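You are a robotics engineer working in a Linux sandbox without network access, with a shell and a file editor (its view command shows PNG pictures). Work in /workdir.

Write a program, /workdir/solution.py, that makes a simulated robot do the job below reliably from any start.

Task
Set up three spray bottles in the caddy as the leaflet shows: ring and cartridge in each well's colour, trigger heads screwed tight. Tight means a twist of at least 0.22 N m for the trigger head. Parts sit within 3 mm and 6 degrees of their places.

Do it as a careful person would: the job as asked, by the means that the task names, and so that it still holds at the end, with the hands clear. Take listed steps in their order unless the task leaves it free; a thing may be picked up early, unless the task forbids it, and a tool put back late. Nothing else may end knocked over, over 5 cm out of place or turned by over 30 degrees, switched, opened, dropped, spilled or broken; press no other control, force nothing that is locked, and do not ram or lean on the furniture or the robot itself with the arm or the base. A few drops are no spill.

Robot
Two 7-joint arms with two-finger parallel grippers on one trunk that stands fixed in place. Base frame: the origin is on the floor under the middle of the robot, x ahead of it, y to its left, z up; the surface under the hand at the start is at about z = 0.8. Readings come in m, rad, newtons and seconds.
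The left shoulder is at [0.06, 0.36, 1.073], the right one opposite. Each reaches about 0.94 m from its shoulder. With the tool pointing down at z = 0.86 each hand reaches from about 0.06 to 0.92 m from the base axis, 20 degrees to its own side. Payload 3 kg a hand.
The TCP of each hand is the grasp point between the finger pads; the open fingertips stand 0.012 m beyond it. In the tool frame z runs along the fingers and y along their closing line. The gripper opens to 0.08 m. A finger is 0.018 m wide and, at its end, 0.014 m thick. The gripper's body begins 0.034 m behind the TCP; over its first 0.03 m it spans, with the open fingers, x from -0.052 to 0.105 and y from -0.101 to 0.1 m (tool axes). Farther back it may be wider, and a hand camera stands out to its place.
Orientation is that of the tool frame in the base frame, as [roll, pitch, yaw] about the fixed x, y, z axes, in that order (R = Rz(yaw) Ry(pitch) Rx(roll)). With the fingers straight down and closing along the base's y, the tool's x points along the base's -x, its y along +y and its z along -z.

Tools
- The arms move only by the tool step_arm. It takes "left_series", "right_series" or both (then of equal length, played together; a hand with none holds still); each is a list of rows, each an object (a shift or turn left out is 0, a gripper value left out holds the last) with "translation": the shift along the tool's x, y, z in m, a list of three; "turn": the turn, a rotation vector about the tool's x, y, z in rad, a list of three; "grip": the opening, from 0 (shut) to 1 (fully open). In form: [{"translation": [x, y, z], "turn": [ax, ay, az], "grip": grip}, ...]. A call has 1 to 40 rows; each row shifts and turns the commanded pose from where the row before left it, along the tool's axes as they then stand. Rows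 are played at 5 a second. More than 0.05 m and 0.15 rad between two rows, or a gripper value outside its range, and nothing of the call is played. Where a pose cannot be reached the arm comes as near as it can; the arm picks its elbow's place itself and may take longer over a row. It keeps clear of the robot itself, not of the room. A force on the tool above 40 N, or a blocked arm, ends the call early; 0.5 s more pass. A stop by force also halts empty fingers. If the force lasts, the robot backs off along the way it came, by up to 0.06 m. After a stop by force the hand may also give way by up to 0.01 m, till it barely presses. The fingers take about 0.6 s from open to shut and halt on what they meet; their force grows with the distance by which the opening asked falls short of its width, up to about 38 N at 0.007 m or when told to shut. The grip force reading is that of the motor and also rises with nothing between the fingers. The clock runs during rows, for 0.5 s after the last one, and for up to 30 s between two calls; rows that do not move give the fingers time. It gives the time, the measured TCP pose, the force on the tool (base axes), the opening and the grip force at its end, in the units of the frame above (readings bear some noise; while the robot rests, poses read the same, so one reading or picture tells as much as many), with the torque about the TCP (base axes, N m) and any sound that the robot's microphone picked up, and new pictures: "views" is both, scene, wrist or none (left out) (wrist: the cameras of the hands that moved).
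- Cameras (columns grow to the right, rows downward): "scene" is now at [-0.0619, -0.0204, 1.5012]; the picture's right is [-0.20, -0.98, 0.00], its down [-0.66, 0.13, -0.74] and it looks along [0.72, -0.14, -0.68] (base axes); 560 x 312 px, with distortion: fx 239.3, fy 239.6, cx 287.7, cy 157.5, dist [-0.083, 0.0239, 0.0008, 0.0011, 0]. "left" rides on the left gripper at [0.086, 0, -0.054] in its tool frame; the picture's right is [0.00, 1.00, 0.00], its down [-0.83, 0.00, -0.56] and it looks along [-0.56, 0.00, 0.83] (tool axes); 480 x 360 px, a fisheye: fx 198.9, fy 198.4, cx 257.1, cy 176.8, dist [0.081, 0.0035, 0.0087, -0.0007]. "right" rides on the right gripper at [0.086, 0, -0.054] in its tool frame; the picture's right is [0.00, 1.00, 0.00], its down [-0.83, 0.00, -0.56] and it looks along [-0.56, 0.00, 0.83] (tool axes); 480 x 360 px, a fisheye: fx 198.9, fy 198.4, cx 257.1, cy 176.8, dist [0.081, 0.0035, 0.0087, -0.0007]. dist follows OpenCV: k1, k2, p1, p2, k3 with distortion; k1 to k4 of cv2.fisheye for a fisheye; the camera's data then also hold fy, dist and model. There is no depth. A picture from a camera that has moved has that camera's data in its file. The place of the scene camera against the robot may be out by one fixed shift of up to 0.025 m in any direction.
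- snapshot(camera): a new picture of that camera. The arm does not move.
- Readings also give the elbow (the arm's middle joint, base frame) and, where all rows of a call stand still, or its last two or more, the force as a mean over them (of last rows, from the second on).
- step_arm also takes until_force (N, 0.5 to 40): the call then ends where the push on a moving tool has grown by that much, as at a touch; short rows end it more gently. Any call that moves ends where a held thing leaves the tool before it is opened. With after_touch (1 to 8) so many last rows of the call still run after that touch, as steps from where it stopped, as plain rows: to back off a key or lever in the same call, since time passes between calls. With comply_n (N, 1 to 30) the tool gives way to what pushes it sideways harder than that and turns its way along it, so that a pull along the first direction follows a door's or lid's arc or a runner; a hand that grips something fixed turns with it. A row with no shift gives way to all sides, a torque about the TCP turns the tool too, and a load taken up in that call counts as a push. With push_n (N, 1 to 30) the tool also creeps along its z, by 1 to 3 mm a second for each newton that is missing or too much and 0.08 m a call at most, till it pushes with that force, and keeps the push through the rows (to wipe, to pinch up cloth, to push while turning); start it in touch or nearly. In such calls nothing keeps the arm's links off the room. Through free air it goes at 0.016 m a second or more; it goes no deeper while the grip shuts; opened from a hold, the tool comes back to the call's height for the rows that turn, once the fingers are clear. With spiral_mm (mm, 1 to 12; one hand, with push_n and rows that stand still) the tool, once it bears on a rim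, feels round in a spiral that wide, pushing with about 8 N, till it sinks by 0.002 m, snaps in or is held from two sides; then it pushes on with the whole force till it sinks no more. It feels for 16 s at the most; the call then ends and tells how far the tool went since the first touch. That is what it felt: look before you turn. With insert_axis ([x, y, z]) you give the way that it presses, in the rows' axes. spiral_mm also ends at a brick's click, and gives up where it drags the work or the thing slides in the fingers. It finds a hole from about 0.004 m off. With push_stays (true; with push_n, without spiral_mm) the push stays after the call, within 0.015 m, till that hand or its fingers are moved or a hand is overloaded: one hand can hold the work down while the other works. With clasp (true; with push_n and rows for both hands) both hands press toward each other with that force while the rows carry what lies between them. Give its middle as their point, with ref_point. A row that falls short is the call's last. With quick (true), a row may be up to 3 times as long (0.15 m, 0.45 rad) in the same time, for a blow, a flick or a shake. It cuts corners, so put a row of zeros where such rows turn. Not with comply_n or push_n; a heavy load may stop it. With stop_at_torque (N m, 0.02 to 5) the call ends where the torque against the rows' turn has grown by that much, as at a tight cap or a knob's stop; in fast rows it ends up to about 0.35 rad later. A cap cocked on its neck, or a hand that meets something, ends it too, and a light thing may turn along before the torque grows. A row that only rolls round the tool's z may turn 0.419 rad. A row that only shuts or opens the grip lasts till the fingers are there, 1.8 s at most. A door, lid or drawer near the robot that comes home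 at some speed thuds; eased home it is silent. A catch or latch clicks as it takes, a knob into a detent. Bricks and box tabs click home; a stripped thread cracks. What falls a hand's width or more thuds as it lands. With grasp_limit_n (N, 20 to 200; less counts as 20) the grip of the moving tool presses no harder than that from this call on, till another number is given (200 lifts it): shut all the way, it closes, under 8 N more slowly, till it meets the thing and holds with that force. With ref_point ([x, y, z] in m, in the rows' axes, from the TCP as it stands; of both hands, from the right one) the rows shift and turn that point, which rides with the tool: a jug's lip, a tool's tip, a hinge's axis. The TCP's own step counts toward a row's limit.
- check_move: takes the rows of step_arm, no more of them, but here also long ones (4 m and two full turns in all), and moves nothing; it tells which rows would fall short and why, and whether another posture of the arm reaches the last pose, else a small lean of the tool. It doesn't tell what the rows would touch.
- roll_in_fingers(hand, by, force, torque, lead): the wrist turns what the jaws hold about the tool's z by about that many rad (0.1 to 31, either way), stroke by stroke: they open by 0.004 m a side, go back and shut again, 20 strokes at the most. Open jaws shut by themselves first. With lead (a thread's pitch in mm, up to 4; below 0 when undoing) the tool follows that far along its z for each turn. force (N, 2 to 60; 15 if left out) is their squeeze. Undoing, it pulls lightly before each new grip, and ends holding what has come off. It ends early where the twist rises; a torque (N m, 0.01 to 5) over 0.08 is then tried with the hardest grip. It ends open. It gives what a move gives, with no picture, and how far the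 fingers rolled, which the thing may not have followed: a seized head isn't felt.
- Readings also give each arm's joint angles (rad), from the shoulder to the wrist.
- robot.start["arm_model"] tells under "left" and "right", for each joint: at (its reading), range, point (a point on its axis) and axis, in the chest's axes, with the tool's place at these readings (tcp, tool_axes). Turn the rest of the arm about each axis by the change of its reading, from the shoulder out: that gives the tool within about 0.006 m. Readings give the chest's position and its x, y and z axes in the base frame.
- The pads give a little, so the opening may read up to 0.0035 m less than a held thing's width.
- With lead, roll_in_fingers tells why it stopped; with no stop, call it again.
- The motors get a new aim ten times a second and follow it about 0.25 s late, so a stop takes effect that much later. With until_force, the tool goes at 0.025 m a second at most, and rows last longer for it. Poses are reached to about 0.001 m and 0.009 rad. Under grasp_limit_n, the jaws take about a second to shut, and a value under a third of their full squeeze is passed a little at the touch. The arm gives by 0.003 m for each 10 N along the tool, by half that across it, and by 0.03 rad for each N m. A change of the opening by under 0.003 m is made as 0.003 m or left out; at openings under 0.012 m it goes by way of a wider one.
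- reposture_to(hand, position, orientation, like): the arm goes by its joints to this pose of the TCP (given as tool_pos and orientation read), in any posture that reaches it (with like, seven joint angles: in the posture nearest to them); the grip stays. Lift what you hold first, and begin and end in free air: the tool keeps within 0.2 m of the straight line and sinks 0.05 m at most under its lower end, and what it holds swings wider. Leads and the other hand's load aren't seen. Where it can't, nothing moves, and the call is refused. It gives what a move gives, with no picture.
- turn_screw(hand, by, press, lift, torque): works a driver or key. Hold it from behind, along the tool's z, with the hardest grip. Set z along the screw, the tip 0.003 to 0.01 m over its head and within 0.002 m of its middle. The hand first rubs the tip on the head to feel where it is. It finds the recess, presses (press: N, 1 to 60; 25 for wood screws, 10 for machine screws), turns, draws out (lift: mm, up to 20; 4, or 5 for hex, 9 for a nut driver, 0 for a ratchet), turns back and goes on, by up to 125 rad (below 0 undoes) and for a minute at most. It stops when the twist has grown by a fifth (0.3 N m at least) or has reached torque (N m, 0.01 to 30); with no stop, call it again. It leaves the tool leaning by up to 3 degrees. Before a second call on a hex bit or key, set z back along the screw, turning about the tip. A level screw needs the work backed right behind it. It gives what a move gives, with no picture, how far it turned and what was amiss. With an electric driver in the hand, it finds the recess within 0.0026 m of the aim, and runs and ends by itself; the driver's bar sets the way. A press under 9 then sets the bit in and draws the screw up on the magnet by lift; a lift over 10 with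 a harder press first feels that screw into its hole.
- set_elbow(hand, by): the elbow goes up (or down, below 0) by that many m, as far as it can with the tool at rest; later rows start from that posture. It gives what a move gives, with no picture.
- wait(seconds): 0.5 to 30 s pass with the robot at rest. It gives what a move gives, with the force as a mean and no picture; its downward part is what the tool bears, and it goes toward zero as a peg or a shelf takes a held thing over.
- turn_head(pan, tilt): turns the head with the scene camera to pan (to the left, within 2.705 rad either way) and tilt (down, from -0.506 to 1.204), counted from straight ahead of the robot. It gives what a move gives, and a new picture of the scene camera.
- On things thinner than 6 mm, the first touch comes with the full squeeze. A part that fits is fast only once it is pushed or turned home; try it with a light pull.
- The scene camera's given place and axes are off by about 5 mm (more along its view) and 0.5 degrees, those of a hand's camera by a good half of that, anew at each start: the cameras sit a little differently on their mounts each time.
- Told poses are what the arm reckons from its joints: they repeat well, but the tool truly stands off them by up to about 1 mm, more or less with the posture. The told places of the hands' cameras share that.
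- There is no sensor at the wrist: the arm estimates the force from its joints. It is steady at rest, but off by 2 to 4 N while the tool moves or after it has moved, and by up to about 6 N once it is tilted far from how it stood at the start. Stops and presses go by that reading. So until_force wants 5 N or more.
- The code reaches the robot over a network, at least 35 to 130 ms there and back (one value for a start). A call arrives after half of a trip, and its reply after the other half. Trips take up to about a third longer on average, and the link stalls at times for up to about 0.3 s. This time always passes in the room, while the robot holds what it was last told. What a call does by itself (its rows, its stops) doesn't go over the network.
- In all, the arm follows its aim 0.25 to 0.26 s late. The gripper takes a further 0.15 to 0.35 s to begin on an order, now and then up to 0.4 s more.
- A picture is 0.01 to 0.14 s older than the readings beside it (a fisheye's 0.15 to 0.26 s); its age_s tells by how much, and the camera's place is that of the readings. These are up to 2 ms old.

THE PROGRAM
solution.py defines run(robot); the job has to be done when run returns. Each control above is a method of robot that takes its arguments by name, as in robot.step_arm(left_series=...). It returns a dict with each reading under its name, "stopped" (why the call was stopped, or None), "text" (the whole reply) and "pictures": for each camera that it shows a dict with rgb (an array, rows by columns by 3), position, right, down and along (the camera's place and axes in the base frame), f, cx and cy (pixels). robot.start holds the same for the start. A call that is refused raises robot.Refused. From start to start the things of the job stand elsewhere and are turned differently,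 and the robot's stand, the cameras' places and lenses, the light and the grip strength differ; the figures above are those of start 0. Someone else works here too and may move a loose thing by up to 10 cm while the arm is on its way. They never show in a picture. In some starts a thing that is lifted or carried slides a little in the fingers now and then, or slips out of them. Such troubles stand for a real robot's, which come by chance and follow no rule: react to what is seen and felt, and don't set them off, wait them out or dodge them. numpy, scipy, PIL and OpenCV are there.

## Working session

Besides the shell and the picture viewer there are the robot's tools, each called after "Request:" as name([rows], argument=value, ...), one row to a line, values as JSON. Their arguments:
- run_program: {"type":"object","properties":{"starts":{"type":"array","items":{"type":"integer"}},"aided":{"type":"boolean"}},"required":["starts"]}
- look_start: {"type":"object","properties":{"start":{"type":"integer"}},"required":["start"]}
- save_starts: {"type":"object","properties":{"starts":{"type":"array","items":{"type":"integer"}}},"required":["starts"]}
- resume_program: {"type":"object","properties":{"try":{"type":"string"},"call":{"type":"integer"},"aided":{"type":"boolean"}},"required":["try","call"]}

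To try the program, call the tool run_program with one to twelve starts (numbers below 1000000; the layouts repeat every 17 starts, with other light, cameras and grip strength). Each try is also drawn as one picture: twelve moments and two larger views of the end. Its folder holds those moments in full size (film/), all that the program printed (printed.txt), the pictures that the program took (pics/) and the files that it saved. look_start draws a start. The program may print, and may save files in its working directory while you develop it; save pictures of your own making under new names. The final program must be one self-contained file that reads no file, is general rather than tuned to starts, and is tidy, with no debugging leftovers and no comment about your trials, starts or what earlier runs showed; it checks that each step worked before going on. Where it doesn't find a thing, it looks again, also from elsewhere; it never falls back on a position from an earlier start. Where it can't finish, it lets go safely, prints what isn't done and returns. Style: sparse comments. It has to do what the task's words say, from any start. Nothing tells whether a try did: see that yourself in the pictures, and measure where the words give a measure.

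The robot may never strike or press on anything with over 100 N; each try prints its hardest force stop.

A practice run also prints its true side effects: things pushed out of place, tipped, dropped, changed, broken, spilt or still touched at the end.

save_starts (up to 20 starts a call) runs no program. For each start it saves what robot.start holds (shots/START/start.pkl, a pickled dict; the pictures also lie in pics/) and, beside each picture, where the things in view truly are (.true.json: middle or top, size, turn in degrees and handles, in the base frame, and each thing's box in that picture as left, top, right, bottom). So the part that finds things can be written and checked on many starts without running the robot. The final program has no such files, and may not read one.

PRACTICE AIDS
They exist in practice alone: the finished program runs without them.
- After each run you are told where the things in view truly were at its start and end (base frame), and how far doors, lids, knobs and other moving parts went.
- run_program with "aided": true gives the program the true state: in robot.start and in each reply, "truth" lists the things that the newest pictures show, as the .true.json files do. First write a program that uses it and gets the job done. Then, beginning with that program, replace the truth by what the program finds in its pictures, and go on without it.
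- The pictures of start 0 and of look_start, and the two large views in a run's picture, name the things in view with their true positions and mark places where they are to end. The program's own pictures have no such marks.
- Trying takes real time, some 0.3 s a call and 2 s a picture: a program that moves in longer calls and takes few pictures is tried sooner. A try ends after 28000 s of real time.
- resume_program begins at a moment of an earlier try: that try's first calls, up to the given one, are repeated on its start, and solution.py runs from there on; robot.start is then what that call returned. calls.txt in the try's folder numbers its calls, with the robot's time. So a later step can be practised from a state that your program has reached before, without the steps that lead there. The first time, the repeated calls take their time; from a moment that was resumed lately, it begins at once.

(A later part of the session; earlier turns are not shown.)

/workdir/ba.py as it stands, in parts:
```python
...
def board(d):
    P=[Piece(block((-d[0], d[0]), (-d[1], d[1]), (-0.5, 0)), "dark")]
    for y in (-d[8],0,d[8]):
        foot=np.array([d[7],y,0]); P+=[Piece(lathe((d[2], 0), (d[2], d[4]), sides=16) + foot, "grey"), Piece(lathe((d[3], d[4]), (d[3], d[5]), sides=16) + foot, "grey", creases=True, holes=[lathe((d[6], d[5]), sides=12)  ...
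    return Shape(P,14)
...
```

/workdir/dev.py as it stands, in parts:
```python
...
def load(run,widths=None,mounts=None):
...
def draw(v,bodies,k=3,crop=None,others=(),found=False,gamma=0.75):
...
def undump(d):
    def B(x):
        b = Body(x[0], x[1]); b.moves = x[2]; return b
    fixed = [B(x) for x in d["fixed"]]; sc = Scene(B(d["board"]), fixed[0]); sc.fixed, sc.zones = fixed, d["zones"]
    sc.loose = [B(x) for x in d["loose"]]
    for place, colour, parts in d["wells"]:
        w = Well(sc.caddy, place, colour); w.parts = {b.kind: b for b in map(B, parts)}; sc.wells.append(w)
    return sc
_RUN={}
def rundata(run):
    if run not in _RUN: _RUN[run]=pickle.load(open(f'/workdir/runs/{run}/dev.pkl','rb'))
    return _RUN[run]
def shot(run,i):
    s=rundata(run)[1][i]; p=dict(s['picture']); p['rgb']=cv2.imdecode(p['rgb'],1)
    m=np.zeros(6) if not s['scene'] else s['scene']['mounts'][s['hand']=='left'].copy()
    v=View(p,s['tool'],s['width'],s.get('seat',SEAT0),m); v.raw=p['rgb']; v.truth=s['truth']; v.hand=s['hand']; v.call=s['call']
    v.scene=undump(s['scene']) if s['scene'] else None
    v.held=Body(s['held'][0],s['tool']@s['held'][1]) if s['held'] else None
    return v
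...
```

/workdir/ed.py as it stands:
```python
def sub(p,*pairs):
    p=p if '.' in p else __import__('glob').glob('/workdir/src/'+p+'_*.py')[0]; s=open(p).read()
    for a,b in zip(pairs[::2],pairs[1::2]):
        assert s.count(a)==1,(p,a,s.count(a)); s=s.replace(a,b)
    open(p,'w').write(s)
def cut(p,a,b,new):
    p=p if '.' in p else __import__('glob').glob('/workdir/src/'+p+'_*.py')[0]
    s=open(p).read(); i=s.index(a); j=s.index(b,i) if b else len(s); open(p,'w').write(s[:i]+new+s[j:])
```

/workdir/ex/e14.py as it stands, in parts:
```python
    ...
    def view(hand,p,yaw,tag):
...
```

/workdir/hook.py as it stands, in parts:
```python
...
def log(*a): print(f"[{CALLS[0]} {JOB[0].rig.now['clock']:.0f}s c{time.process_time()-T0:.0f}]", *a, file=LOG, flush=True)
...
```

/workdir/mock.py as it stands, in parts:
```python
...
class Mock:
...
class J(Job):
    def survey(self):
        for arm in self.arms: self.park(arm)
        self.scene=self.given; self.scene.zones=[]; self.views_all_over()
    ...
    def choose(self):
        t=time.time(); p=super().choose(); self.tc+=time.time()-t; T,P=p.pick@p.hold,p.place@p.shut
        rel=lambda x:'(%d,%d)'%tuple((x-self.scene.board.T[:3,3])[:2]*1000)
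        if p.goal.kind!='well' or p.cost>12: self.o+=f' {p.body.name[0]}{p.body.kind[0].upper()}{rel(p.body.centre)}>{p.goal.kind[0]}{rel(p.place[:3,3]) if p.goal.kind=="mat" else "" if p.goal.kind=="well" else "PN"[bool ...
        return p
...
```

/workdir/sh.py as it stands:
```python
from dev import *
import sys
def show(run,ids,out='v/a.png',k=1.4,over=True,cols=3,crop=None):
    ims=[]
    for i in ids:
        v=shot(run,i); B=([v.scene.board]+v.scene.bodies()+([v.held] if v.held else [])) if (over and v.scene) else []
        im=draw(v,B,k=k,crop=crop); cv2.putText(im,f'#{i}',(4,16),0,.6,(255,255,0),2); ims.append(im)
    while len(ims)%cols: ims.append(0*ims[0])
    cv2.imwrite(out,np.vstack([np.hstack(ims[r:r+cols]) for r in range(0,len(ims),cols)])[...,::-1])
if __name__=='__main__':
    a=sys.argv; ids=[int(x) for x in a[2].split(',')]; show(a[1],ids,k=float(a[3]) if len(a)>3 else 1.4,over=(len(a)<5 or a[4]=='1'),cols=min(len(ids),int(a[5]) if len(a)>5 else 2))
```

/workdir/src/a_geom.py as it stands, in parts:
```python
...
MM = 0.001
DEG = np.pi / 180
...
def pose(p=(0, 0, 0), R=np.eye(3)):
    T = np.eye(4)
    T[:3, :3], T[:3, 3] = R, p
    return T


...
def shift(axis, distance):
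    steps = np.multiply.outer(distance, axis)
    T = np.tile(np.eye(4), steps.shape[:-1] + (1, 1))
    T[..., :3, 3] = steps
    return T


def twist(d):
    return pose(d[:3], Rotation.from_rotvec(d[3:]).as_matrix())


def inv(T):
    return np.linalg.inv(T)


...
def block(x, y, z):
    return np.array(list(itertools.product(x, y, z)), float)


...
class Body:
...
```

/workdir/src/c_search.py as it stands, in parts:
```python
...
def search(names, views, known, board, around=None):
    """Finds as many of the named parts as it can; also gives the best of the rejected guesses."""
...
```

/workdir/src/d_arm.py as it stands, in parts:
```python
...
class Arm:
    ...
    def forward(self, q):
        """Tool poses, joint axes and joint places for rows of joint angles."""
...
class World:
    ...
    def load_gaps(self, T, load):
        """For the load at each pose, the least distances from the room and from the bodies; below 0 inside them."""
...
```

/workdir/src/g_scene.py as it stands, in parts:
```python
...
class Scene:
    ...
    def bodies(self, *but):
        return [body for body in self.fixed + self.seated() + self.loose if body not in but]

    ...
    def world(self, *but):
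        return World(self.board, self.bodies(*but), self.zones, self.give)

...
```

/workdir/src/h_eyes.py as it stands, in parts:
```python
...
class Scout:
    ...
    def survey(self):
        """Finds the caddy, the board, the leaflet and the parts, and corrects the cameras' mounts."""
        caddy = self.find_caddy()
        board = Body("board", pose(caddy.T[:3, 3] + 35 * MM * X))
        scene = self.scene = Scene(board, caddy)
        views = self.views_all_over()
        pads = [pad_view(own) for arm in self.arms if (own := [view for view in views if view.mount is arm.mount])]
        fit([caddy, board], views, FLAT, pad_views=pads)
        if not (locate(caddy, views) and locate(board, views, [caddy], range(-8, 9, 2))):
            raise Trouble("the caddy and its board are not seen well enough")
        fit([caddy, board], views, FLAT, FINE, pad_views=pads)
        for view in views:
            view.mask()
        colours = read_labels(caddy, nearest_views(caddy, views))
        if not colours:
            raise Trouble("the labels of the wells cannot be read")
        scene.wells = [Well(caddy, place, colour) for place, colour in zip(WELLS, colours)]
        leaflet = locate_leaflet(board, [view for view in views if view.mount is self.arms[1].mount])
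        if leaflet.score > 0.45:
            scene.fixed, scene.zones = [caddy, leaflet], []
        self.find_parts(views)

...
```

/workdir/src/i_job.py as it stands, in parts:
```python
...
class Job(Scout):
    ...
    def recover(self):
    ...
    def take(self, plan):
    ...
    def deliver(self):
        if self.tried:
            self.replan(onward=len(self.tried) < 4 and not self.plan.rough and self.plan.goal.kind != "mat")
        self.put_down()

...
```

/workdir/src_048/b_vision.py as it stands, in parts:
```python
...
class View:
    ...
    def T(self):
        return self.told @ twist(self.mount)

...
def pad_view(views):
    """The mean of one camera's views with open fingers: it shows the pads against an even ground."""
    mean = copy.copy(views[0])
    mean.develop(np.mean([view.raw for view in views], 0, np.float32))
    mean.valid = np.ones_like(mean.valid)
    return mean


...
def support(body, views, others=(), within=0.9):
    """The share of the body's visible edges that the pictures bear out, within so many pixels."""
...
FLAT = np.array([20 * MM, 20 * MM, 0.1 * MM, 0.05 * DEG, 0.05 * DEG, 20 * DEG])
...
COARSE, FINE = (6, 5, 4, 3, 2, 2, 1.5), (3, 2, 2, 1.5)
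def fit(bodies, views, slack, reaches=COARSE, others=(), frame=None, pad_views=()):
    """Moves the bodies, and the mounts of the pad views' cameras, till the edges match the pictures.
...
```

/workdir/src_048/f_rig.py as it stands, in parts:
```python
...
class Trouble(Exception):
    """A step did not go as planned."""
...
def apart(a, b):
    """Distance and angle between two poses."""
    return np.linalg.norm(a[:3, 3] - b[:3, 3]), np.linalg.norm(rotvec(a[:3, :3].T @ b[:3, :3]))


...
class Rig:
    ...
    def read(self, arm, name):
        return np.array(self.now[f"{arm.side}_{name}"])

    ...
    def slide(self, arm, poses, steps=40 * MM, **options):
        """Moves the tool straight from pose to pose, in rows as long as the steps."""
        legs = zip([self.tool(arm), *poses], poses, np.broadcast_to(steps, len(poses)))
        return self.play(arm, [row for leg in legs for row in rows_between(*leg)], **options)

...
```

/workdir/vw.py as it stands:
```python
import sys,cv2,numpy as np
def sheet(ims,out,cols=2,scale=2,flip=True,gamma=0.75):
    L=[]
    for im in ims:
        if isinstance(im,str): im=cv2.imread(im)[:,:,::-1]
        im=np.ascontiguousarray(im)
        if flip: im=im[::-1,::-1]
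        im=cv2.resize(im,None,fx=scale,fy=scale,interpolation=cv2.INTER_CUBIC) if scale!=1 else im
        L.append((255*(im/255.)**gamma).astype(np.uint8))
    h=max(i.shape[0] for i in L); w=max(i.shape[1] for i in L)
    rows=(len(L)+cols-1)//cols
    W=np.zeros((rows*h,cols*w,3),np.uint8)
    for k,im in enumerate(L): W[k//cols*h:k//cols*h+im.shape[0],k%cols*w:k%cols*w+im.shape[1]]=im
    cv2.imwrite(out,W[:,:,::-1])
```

```bash
cd /workdir; cat > t60.py <<'E'
import re,glob
rows=[]
for f in sorted(glob.glob('runs/0[34]*/log.txt')):
    L=open(f).read().split('\n')
    for i,l in enumerate(L):
        m=re.search(r'PLAN (\w+ ?\w*) \[.*-> mat .* rough (\w+) w(\d+) o\d+ z(-?\d+) tilt (\d+)/(\d+)',l)
        if m:
            for l2 in L[i+1:i+30]:
                if 'PLAN' in l2: break
                e=re.search(r'enter left (-?[\d.]+) .*tilt (\d+)/(\d+)',l2)
                if e: rows.append((m[1].split()[-1],int(m[3]),int(m[4]),float(e[1]),int(e[3])-int(e[2]),f[5:17])); break
import collections
G=collections.defaultdict(list)
for r in rows: G[r[0],r[1],r[2]//15*15 if r[:2]==('head',4) else ''].append(r)
for k in sorted(G,key=str): print(k,len(G[k]),' '.join(f'{r[3]:.0f}/{r[4]}' for r in G[k] if abs(r[4])>3 or r[3]>5))
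E
python t60.py; sed -n 1,60p runs/048_start209/log.txt | grep -v "slide off" | cut -c1-330 | grep -n "bottle" | head -24
```

```text
('bottle', 28, '') 7 1/4
('bottle', 49, '') 1 
('cartridge', 28, '') 6 1/9
('head', 12, '') 10 
('head', 36, '') 37 16/-1 11/0 10/0
('head', 4, 0) 5 -1/-7 -1/21
('head', 4, 15) 3 1/4 87/49
('head', 4, 30) 4 1/8
('head', 4, 45) 2 
('head', 4, 60) 19 2/5
('head', 4, 75) 15 
('head', 59, '') 19 38/2 -0/4 21/-4 1/5 2/5 3/4
('ring', 44, '') 2 1/4
('ring', 7, '') 8 4/6 4/7 5/6 0/179 5/1 4/9
11:[112 284s c116] PLAN bottle [-131  331   55] -> well [ -35 -100    4] right cost 1 rough False w49 o66 z82 tilt 2/0
12:[118 294s c116]   track bottle #25 s0.26 d[ 1.3 -1.2] 7.8 err[-0.8  4.  -3.5] tilt 2/0 yaw 149.0
13:[118 294s c116] TROUBLE the bottle is no longer where it was
14:[135 323s c146] FOUND bC[ -10 -336]t0:0.79 bR[-165 -266]t31:0.75 rC[  12 -389]t0:0.70 hH[76 29]t101:0.67 gR[-150 -390]t27:0.72 gC[-120  -13]t0:0.62 hH[-109  106]t101:0.52 bB[ 96 273]t0:0.40 bB[ 11 327]t0:0.48 hH[  45 -307]t101:0.72 rR[ -11 -211]t0:0.75 missing ['bottle'] fixed 2
15:[171 404s c157]   track bottle #39 s0.17 d[ 0.  -0.1] -0.0 err[-130.4 -168.8    3.4] tilt 0/0 yaw -95.0
16:[171 404s c157]   track bottle #39 s0.19 d[-0.5  0.1] -0.0 err[-131.6 -268.6    3.4] tilt 0/0 yaw -95.0
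17:[171 404s c157]   track bottle #39 s0.20 d[ 1.  -0.5] -0.0 err[-130.7 -369.2    3.5] tilt 0/0 yaw -95.0
19:[205 502s c203] PLAN bottle [-131  331   55] -> well [-36 -96   4] right cost 1 rough False w49 o66 z82 tilt 1/0
20:[212 516s c203]   track bottle #48 s0.40 d[ 2.8 -4.2] -4.5 err[ 0.8  1.2 -3.4] tilt 1/0 yaw 149.0
23:[225 541s c203]   track bottle #50 s0.57 d[-0.2 -0.7] 0.0 err[ 0.3  0.5 -0.5] tilt 0/0 yaw -180.0
24:[225 541s c203]   track bottle #50 s0.57 d[-0. -0.] 0.0 err[ 0.3  0.5 -0.5] tilt 0/0 yaw -180.0
25:[225 541s c204] PLAN bottle [ 12 327  58] -> well [-35   4   4] right cost 1 rough False w49 o66 z82 tilt 0/0
26:[228 545s c204]   track bottle #51 s0.58 d[-0.1 -0.2] -1.3 err[ 0.   0.2 -0.4] tilt 0/0 yaw 34.0
29:[243 576s c204]   track bottle #53 s0.54 d[-0.2  0.2] 0.0 err[-0.2 -0.2 -0.6] tilt 0/0 yaw 0.0
30:[243 576s c204]   track bottle #53 s0.54 d[-0.  0.] 0.0 err[-0.2 -0.2 -0.6] tilt 0/0 yaw 0.0
31:[243 576s c204] PLAN bottle [ 96 273  58] -> well [-35 104   4] left cost 2 rough False w49 o66 z82 tilt 0/0
32:[249 586s c205]   track bottle #54 s0.21 d[-1.2  2.5] 0.7 err[-0.9  2.1 -0.4] tilt 0/0 yaw -95.0
33:[249 586s c205] TROUBLE the bottle is no longer where it was
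34:[267 617s c236] FOUND bC[ -10 -336]t0:0.72 bR[-166 -266]t31:0.74 rC[  12 -389]t0:0.69 hH[76 29]t101:0.69 gR[-150 -390]t26:0.73 gC[-120  -13]t0:0.60 hH[-108  105]t101:0.54 hH[  53 -282]t101:0.77 rR[ -11 -211]t0:0.72 missing ['bottle'] fixed 2
35:[307 706s c245]   track bottle #68 s0.17 d[ 0.4 -1.3] -0.0 err[ 1.1 98.3 -0.6] tilt 0/0 yaw 0.0
36:[307 706s c246]   track bottle #68 s0.45 d[-0.3 -0.1] -0.0 err[-0.5 -0.2 -0.5] tilt 0/0 yaw 0.0
37:[307 706s c246]   track bottle #68 s0.60 d[-0.2  0.5] 0.0 err[-0.   0.4 -0.4] tilt 0/0 yaw -180.0
```

```bash
cd /workdir; ls runs/048_start209/pics | head -50 | tr '\n' ' '; python sh.py 048_start209 1,6,7,8,9,10 1.1 0 3
```

```text
000_left.json 000_left.png 000_right.json 000_right.png 000_scene.json 000_scene.png 007_right.json 007_right.png 012_right.json 012_right.png 016_right.json 016_right.png 021_right.json 021_right.png 024_right.json 024_right.png 028_right.json 028_right.png 033_left.json 033_left.png 041_left.json 041_left.png 046_left.json 046_left.png 049_left.json 049_left.png 053_left.json 053_left.png 057_left.json 057_left.png 061_left.json 061_left.png 064_left.json 064_left.png 071_right.json 071_right.png 078_left.json 078_left.png 084_left.json 084_left.png 089_left.json 089_left.png 095_right.json 095_right.png 100_right.json 100_right.png 109_right.json 109_right.png 115_right.json 115_right.png 
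```

View /workdir/v/a.png

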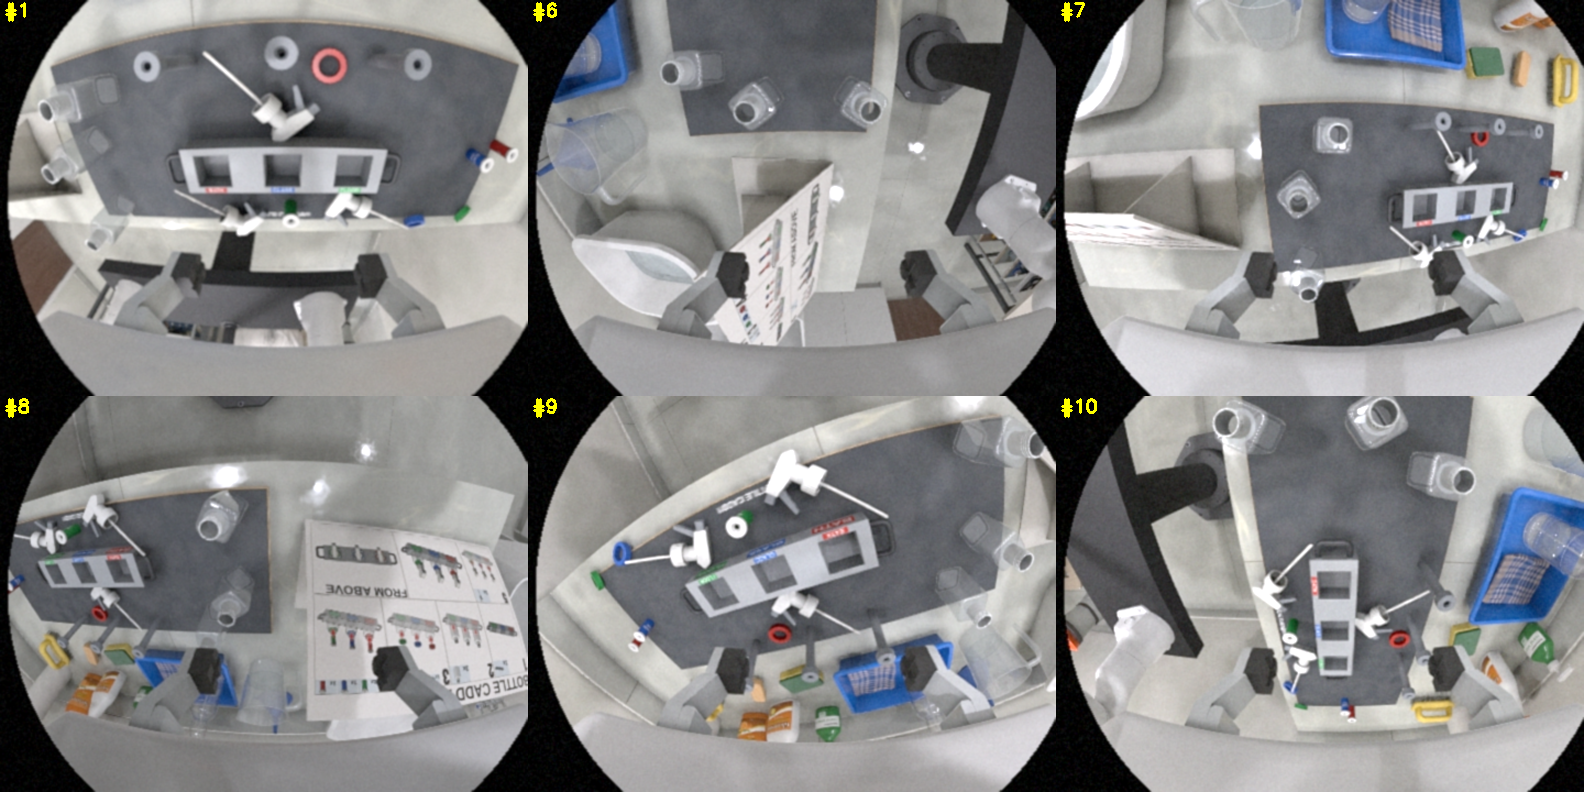

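```bash
cd /workdir; cat > t61.py <<'E'
from dev import *
run='048_start209'; d=rundata(run)[0][0]; sc=undump(d); print([np.r_[m[:3]*1000,m[3:]/DEG].round(2) for m in d['mounts']])
V=[shot(run,i) for i in range(1,11)]
for v in V: v.mount=d['mounts'][v.hand=='left']
B=[sc.board]+sc.bodies()
for i,v in enumerate(V): print(i+1,v.hand,f'grain {v.grain:.3f}',[round(support(b,[v],[o for o in B if o is not b]),2) for b in B if b.kind in('board','caddy','bottle')])
pv=[pad_view([v for v in V if v.hand==h]) for h in ('right','left')]
ims=[draw(V[5],B,1.6),draw(V[9],B,1.6)]+[draw(p,[Body('pads',p.tool)],1.6) for p in pv]
cv2.imwrite('v/a.png',np.vstack([np.hstack(ims[:2]),np.hstack(ims[2:])])[...,::-1])
for r in sorted(glob.glob('runs/04[478]_*/dev.pkl')):
    r=r.split('/')[1]
    try: d=rundata(r)[0][0]
    except Exception: continue
    print(r,*[np.r_[m[:3]*1000,m[3:]/DEG].round(1) for m in d['mounts']]); _RUN=globals()['_RUN'] if '_RUN' in globals() else None
    import dev; dev._RUN.clear()
E
python t61.py
```

```text
[array([ 2.56, -1.8 , -6.85, -0.41, -0.32, -0.16]), array([ 0.49, -5.17, -0.07, -1.19, -0.92, -0.13])]
1 right grain 0.009 [np.float64(0.77), np.float64(0.83), np.float64(0.48), np.float64(0.54), np.float64(0.48)]
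2 right grain 0.010 [np.float64(0.77), np.float64(0.82), np.float64(0.51), np.float64(0.48), np.float64(0.45)]
3 right grain 0.009 [np.float64(0.79), np.float64(0.87), np.float64(0.41), np.float64(0.45), np.float64(0.39)]
4 right grain 0.010 [np.float64(0.77), np.float64(0.84), np.float64(0.51), 0.0, 0.0]
5 right grain 0.008 [np.float64(0.85), np.float64(0.78), 0.0, 0.0, 0.0]
6 left grain 0.010 [np.float64(0.59), 0.0, np.float64(0.37), np.float64(0.25), np.float64(0.23)]
7 left grain 0.012 [np.float64(0.47), np.float64(0.63), np.float64(0.35), np.float64(0.29), np.float64(0.2)]
8 left grain 0.010 [np.float64(0.44), np.float64(0.63), np.float64(0.36), np.float64(0.32), np.float64(0.37)]
9 left grain 0.012 [np.float64(0.38), np.float64(0.64), np.float64(0.22), np.float64(0.33), np.float64(0.28)]
10 left grain 0.013 [np.float64(0.44), np.float64(0.43), np.float64(0.52), np.float64(0.2), np.float64(0.27)]
044_start157 [-1.1 -3.2 -1.2  0.1 -0.1  0.3] [ 0.5 -0.  -1.5 -0.1  0.  -0.1]
044_start160 [ 2.9  0.5 -4.1 -0.3  0.2 -0.3] [-2.   1.3  1.6 -0.2  0.3  0.1]
044_start162 [ 1.4 -3.5  1.2 -0.2 -0.   0. ] [-0.2  0.9  4.2 -0.2 -0.   0.3]
044_start164 [-0.7  0.4 -6.3 -0.4 -0.   0. ] [ 3.6 -1.2  7.4 -0.1 -0.1  0.2]
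044_start166 [ 1.8  0.2  5.2 -0.2 -0.  -0.1] [-1.7 -0.5  3.2 -0.5  0.3 -0.2]
044_start167 [-2.1  2.7 -1.5 -0.4  0.1  0.1] [ 0.1  4.5 -3.4 -0.3  0.3 -0.1]
044_start170 [ 0.1  0.7 -1.7 -0.2  0.1 -0.1] [-4.1 -2.7 -2.  -0.3  0.2 -0. ]
044_start171 [ 1.3  1.7 -1.9  0.1 -0.1 -0.2] [ 0.9 -1.1 -0.9 -0.3  0.1 -0. ]
044_start172 [ 1.  -0.3 -3.9 -0.2 -0.1 -0.4] [-2.3 -3.5 -1.2 -0.5 -0.   0.1]
044_start173 [-1.5  0.6 -2.3 -0.  -0.   0. ] [-2.   1.9 -1.4  0.1  0.4 -0.2]
044_start174 [-0.1  0.5 -6.2 -0.1  0.2 -0.3] [ 2.1  1.8 -6.  -0.1  0.3  0.2]
044_start181 [-3.9  0.8  0.  -0.2  0.4  0. ] [ 0.4 -0.6  3.  -0.2  0.1 -0. ]
047_start202 [-0.5 -0.   2.7 -0.1 -0.1  0.3] [-0.5 -1.1  4.3 -0.1  0.1 -0. ]
047_start203 [-0.5  1.7  3.2 -0.2  0.2 -0. ] [ 1.8  1.2  0.2 -0.2 -0.1  0.1]
047_start204 [-0.5  3.9  1.3 -0.2 -0.   0.1] [ 1.3 -1.5  0.5 -0.  -0.   0.2]
047_start205 [-1.6  0.2  3.9 -0.2 -0.1 -0.1] [ 4.3 -0.2 -5.1 -0.  -0.   0.1]
048_start206 [ 3.3 -0.3 -3.   0.   0.1  0.1] [ 2.1  0.3  6.6 -0.3  0.  -0.3]
048_start207 [-1.8 -1.6 -3.1 -0.1  0.  -0.1] [-0.2 -0.7  0.5 -0.3 -0.  -0. ]
048_start208 [-3.4  2.8  1.4 -0.1  0.6  0. ] [ 0.9 -1.9  7.8 -0.3 -0.1  0.1]
048_start209 [ 2.6 -1.8 -6.8 -0.4 -0.3 -0.2] [ 0.5 -5.2 -0.1 -1.2 -0.9 -0.1]
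048_start210 [-0.2  1.4 -2.7 -0.1 -0.1 -0.1] [-1.6  0.6  2.8  0.1  0.3  0.1]
048_start211 [-1.3  0.5  5.6 -0.1  0.2 -0.2] [-3.4 -1.6  5.7 -0.1 -0.2  0.3]
048_start212 [-1.8  2.8  1.9 -0.1  0.   0. ] [4.1 2.8 4.1 0.  0.  0. ]
048_start213 [1.5 1.3 2.5 0.4 0.  0. ] [ 3.4 -1.7  5.9 -0.1  0.1  0.1]
048_start214 [-1.6 -2.6  1.5  0.   0.2  0.1] [-2.1 -2.5 -2.8  0.2  0.1 -0.1]
048_start215 [-0.5 -1.6 -4.8 -0.1  0.2 -0.2] [ 3.  -0.9  0.2  0.   0.4 -0.2]
048_start216 [-0.6  0.6 -3.4 -0.   0.1  0.1] [-2.9 -2.   5.4 -0.1  0.  -0.1]
048_start217 [-3.1 -1.9 -1.  -0.   0.1 -0. ] [-1.6 -1.   6.4  0.   0.2  0. ]
```

View /workdir/v/a.png

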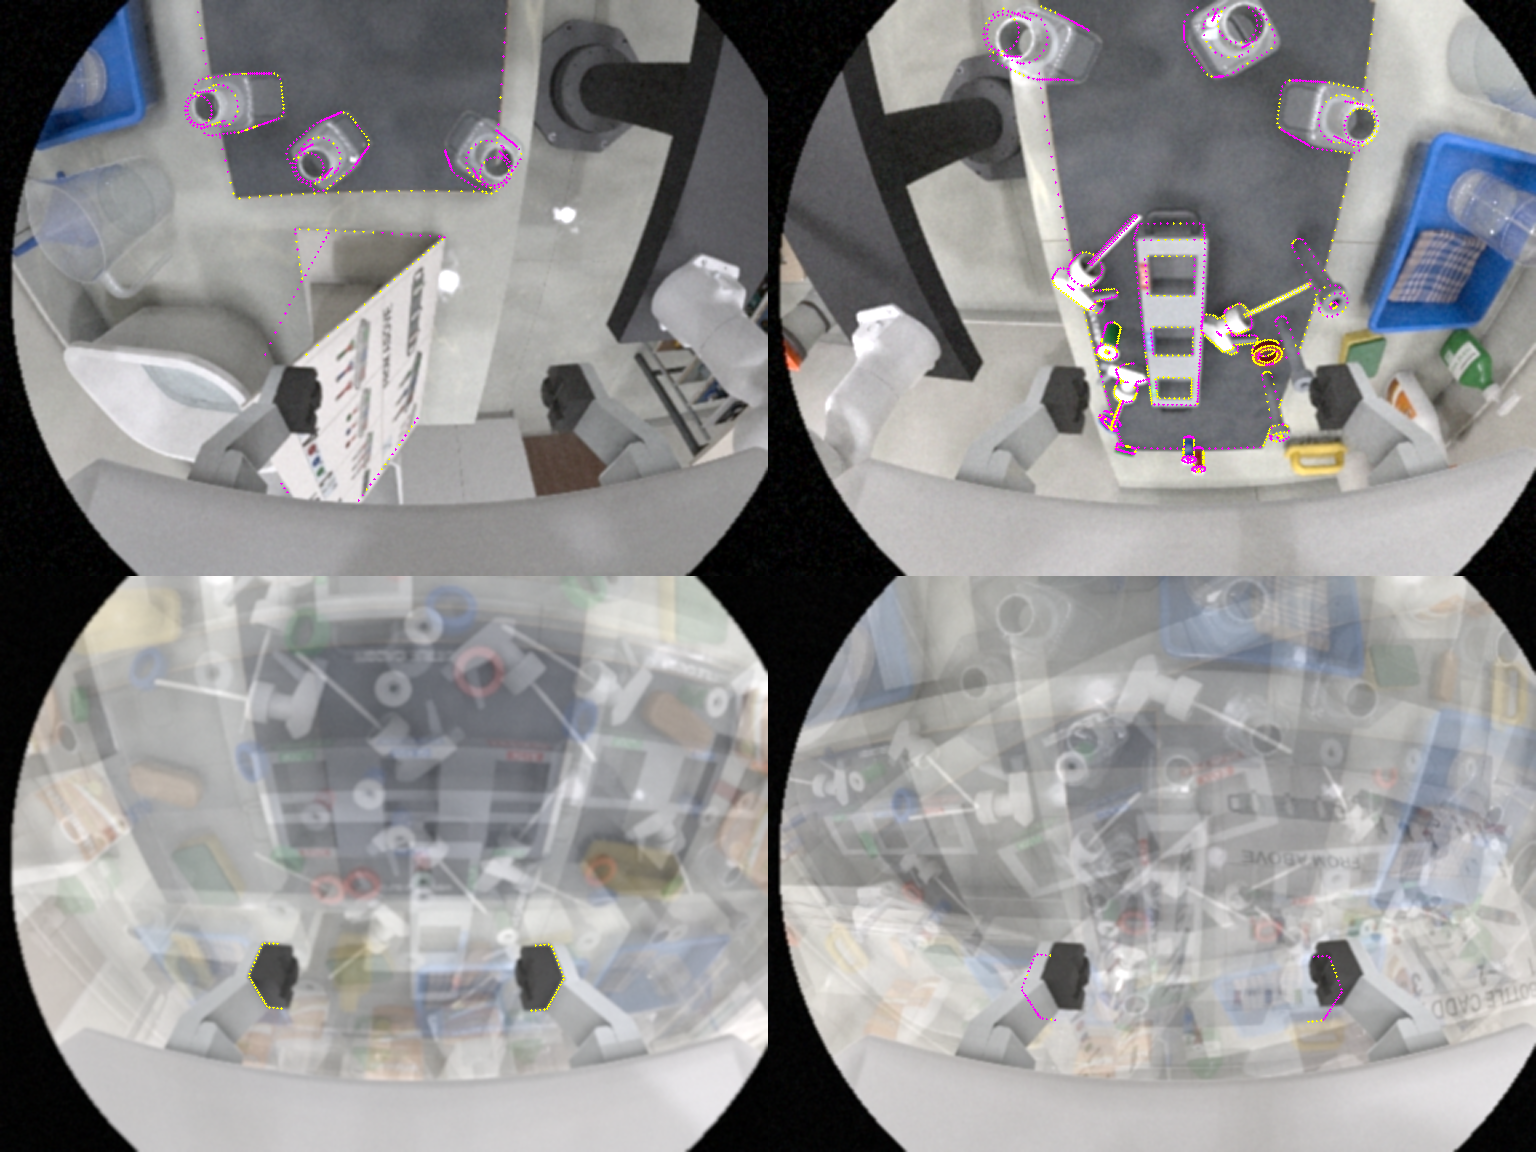

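```bash
cd /workdir; cat > e59.py <<'E'
from ed import *
open('src/b_vision.py','a').write('''

def align_on_pads(view):
    """Sets the mount of a pad view's camera by the pads alone, starting from all sides."""
    tries = []
    for begin in MM * block((-4, 0, 4), (-4, 0, 4), (-5, 0, 5)):
        view.mount[:] = np.r_[begin, 0, 0, 0]
        fit([], [], FLAT, pad_views=[view])
        tries.append((support(Body("pads", view.tool), [view]), view.mount.copy()))
    view.mount[:] = max(tries, key=lambda found: found[0])[1]
''')
sub('h','''        fit([caddy, board], views, FLAT, pad_views=pads)
''','''        for view in pads:
            align_on_pads(view)
        fit([caddy, board], views, FLAT, pad_views=pads)
''')
E
python e59.py; cat > t62.py <<'E'
from dev import *
import dev
rng=np.random.default_rng(1)
for r in sorted(glob.glob('runs/04[478]_*/dev.pkl'))[int(sys.argv[1])::2]:
    run=r.split('/')[1]
    try: d=rundata(run)[0][0]
    except Exception: continue
    V=[shot(run,i) for i in range(1,11)]; o=run
    for extra in (0,1):
        M={'left':np.zeros(6),'right':np.zeros(6)}; sc=undump(d); off={h:pose(extra*rng.choice((-1,1),3)*(3,3,4)*MM) for h in M}
        for v in V: v.mount=M[v.hand]; v.told=v.told@off[v.hand]
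        pv=[pad_view([v for v in V if v.hand==h]) for h in ('right','left')]
        for p in pv: align_on_pads(p)
        s0=[support(Body('pads',p.tool),[p]) for p in pv]
        for k in (COARSE,FINE): fit([sc.caddy,sc.board],V,FLAT,k,pad_views=pv)
        e=[apart(off[h]@twist(M[h]),twist(m)) for h,m in zip(('right','left'),d['mounts'])]
        o+=' | '+' '.join(f"s{a:.2f}>{support(Body('pads',p.tool),[p]):.2f} c{support(sc.caddy,[v for v in V if v.mount is p.mount]):.2f} d{x*1000:.1f}/{y/DEG:.2f}" for a,p,(x,y) in zip(s0,pv,e))
    print(o,flush=True); dev._RUN.clear()
E
export OMP_NUM_THREADS=1; (python t62.py 0 > o1.txt 2>&1 &); python t62.py 1; sleep 5; cat o1.txt
```

```text
044_start160 | s0.97>0.97 c0.85 d0.0/0.01 s0.94>0.93 c0.84 d0.0/0.01 | s0.97>0.96 c0.85 d0.0/0.01 s0.94>0.93 c0.84 d0.0/0.01
044_start164 | s0.96>0.96 c0.84 d0.0/0.00 s0.94>0.94 c0.83 d0.0/0.00 | s0.96>0.96 c0.84 d0.0/0.00 s0.94>0.93 c0.83 d0.0/0.00
044_start167 | s0.97>0.97 c0.86 d0.0/0.01 s0.96>0.96 c0.84 d0.0/0.01 | s0.97>0.97 c0.86 d0.0/0.01 s0.96>0.96 c0.84 d0.0/0.01
044_start171 | s0.96>0.95 c0.85 d0.0/0.00 s0.97>0.96 c0.81 d0.0/0.00 | s0.96>0.96 c0.85 d0.0/0.00 s0.97>0.96 c0.81 d0.0/0.00
044_start173 | s0.96>0.96 c0.81 d0.0/0.00 s0.96>0.95 c0.83 d0.0/0.00 | s0.96>0.96 c0.81 d0.0/0.00 s0.96>0.95 c0.83 d0.0/0.00
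044_start181 | s0.96>0.95 c0.82 d0.0/0.01 s0.96>0.95 c0.79 d0.0/0.01 | s0.96>0.95 c0.82 d0.0/0.01 s0.96>0.95 c0.79 d0.0/0.01
047_start203 | s0.96>0.96 c0.87 d0.0/0.00 s0.95>0.93 c0.75 d0.0/0.00 | s0.96>0.96 c0.87 d0.0/0.00 s0.95>0.93 c0.76 d0.0/0.00
047_start205 | s0.96>0.96 c0.79 d0.0/0.00 s0.96>0.96 c0.84 d0.0/0.00 | s0.96>0.96 c0.79 d0.0/0.00 s0.96>0.96 c0.84 d0.0/0.00
048_start207 | s0.96>0.96 c0.85 d0.0/0.00 s0.95>0.94 c0.89 d0.0/0.00 | s0.96>0.96 c0.85 d0.0/0.00 s0.95>0.94 c0.89 d0.0/0.00
048_start209 | s0.97>0.97 c0.83 d0.0/0.01 s0.96>0.94 c0.85 d10.8/1.28 | s0.97>0.97 c0.83 d0.0/0.01 s0.42>0.94 c0.85 d10.8/1.28
048_start211 | s0.95>0.94 c0.85 d0.0/0.00 s0.94>0.88 c0.85 d0.0/0.00 | s0.95>0.94 c0.85 d0.0/0.00 s0.94>0.88 c0.85 d0.0/0.00
048_start213 | s0.95>0.94 c0.85 d0.0/0.01 s0.96>0.96 c0.79 d0.0/0.01 | s0.95>0.94 c0.85 d0.0/0.01 s0.96>0.95 c0.79 d0.0/0.01
048_start215 | s0.96>0.95 c0.87 d0.0/0.00 s0.97>0.97 c0.84 d0.0/0.00 | s0.96>0.96 c0.87 d0.0/0.00 s0.97>0.97 c0.84 d0.0/0.00
048_start217 | s0.96>0.96 c0.84 d0.0/0.00 s0.96>0.95 c0.75 d0.0/0.00 | s0.96>0.96 c0.84 d0.0/0.00 s0.96>0.95 c0.75 d0.0/0.00
044_start157 | s0.96>0.95 c0.84 d0.0/0.01 s0.96>0.95 c0.86 d0.0/0.01 | s0.96>0.95 c0.84 d0.0/0.01 s0.96>0.95 c0.86 d0.0/0.01
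044_start162 | s0.91>0.90 c0.89 d0.0/0.00 s0.97>0.97 c0.84 d0.0/0.00 | s0.91>0.91 c0.89 d0.0/0.00 s0.97>0.97 c0.84 d0.0/0.00
044_start166 | s0.94>0.94 c0.87 d0.0/0.00 s0.96>0.96 c0.81 d0.0/0.00 | s0.94>0.94 c0.87 d0.0/0.00 s0.96>0.96 c0.81 d0.0/0.00
044_start170 | s0.97>0.96 c0.83 d0.0/0.01 s0.97>0.97 c0.78 d0.0/0.01 | s0.97>0.96 c0.83 d0.0/0.01 s0.97>0.97 c0.78 d0.0/0.01
044_start172 | s0.95>0.95 c0.86 d0.0/0.00 s0.97>0.95 c0.83 d0.0/0.00 | s0.95>0.95 c0.86 d0.0/0.00 s0.97>0.94 c0.83 d0.0/0.00
044_start174 | s0.98>0.97 c0.84 d0.0/0.01 s0.96>0.95 c0.75 d0.0/0.00 | s0.98>0.97 c0.84 d0.0/0.01 s0.96>0.95 c0.75 d0.0/0.01
047_start202 | s0.94>0.94 c0.82 d0.0/0.00 s0.95>0.94 c0.80 d0.0/0.00 | s0.94>0.94 c0.82 d0.0/0.00 s0.95>0.94 c0.80 d0.0/0.00
047_start204 | s0.97>0.97 c0.86 d0.0/0.01 s0.97>0.97 c0.85 d0.0/0.01 | s0.97>0.97 c0.86 d0.0/0.01 s0.97>0.97 c0.85 d0.0/0.01
048_start206 | s0.97>0.97 c0.81 d0.0/0.00 s0.96>0.95 c0.87 d0.0/0.01 | s0.97>0.97 c0.81 d0.0/0.00 s0.96>0.95 c0.87 d0.0/0.01
048_start208 | s0.96>0.96 c0.86 d0.0/0.00 s0.94>0.94 c0.82 d0.0/0.00 | s0.96>0.95 c0.86 d0.0/0.00 s0.95>0.94 c0.82 d0.0/0.00
048_start210 | s0.96>0.96 c0.83 d0.0/0.00 s0.94>0.94 c0.88 d0.0/0.00 | s0.96>0.96 c0.83 d0.0/0.00 s0.94>0.94 c0.88 d0.0/0.00
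048_start212 | s0.97>0.96 c0.85 d0.0/0.00 s0.96>0.96 c0.88 d0.0/0.00 | s0.97>0.95 c0.85 d0.0/0.00 s0.96>0.96 c0.88 d0.0/0.00
048_start214 | s0.94>0.92 c0.85 d0.0/0.00 s0.97>0.96 c0.84 d0.0/0.00 | s0.94>0.92 c0.85 d0.0/0.00 s0.97>0.96 c0.84 d0.0/0.00
048_start216 | s0.97>0.96 c0.88 d0.0/0.00 s0.95>0.94 c0.81 d0.0/0.00 | s0.97>0.96 c0.88 d0.0/0.00 s0.95>0.94 c0.81 d0.0/0.00
```

```bash
cd /workdir; python - <<'E'
from ed import *
sub('b','block((-4, 0, 4), (-4, 0, 4), (-5, 0, 5))','block((-6, -2, 2, 6), (-6, -2, 2, 6), (-6, 0, 6))')
E
cat > t63.py <<'E'
from mock import *
import dev
run='048_start206'; sc=undump(rundata(run)[0][0]); st=pickle.load(open(f'shots/{206%17}/start.pkl','rb'))
print([(i,np.round((s['tool'][:3,3]-sc.board.T[:3,3])*1000)) for i,s in enumerate(rundata(run)[1]) if 12<i<34 and i%4==1])
r=Mock(st); j=r.job=J(r); j.given=sc; j.o=''; j.tc=0; j.survey(); j.take(j.choose())
rel=lambda p:np.round((p-sc.board.T[:3,3])*1000).astype(int)
old=dev.route
def spy(arm,world,begin,end,opening,load):
    stops=old(arm,world,begin,end,opening,load)
    if load is not None and stops:
        S=[begin,*stops]; q=np.vstack([np.linspace(a,b,30) for a,b in zip(S,S[1:])]); T=arm.forward(q)[0]
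        print('route',[rel(t[:3,3]).tolist() for t in arm.forward(np.array(S))[0]],'model',(world.load_gaps(T,load).min(1)*1000).round(),'ends',(world.load_gaps(T[[0,-1]],load)*1000).round().ravel(),[ (s,(world.load_gaps(T,j.load(arm,(s,))).min(1)*1000).round().tolist()) for s in (-47,47)])
    return stops
dev.route=spy
def lower(plan):
    j.rig.slide(plan.arm,[shift(Z,.08)@plan.place@inv(j.grip)]); raise Trouble('x')
j.lower=lower
for k in range(5):
    try: j.deliver()
    except Trouble as t: print(t); j.recover()
E
OMP_NUM_THREADS=1 python t63.py
```

```text
[(13, array([-122., -136.,  129.])), (17, array([ 140., -237.,  121.])), (21, array([-160.,  137.,  120.])), (25, array([-188.,  292.,  120.])), (29, array([ 91., 107., 210.])), (33, array([ 20.,   1., 250.]))]
route [[175, 42, 100], [55, 42, 328], [-28, -283, 328], [92, -283, 118]] model [-16.  -7.] ends [-16.  -1.  11.  22.] [(-47, [-18.0, -7.0]), (47, [51.0, 17.0])]
x
route [[92, -283, 190], [-166, -119, 118]] model [-1. 12.] ends [71. -1. 25. 17.] [(-47, [-5.0, 12.0]), (47, [110.0, 25.0])]
x
route [[-166, -119, 190], [-161, 195, 188], [-161, 195, 118]] model [-1. 25.] ends [71. -1. 25. 25.] [(-47, [-3.0, 24.0]), (47, [110.0, 25.0])]
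x
route [[-161, 195, 190], [-161, 195, 408], [60, 51, 290], [92, 65, 118]] model [-1.  0.] ends [71. -1. 25.  2.] [(-47, [-5.0, -3.0]), (47, [110.0, 23.0])]
x
route [[92, 65, 190], [-190, 150, 188], [-190, 150, 118]] model [-1.  2.] ends [71. -1.  2. 15.] [(-47, [-5.0, -2.0]), (47, [116.0, 25.0])]
x
```

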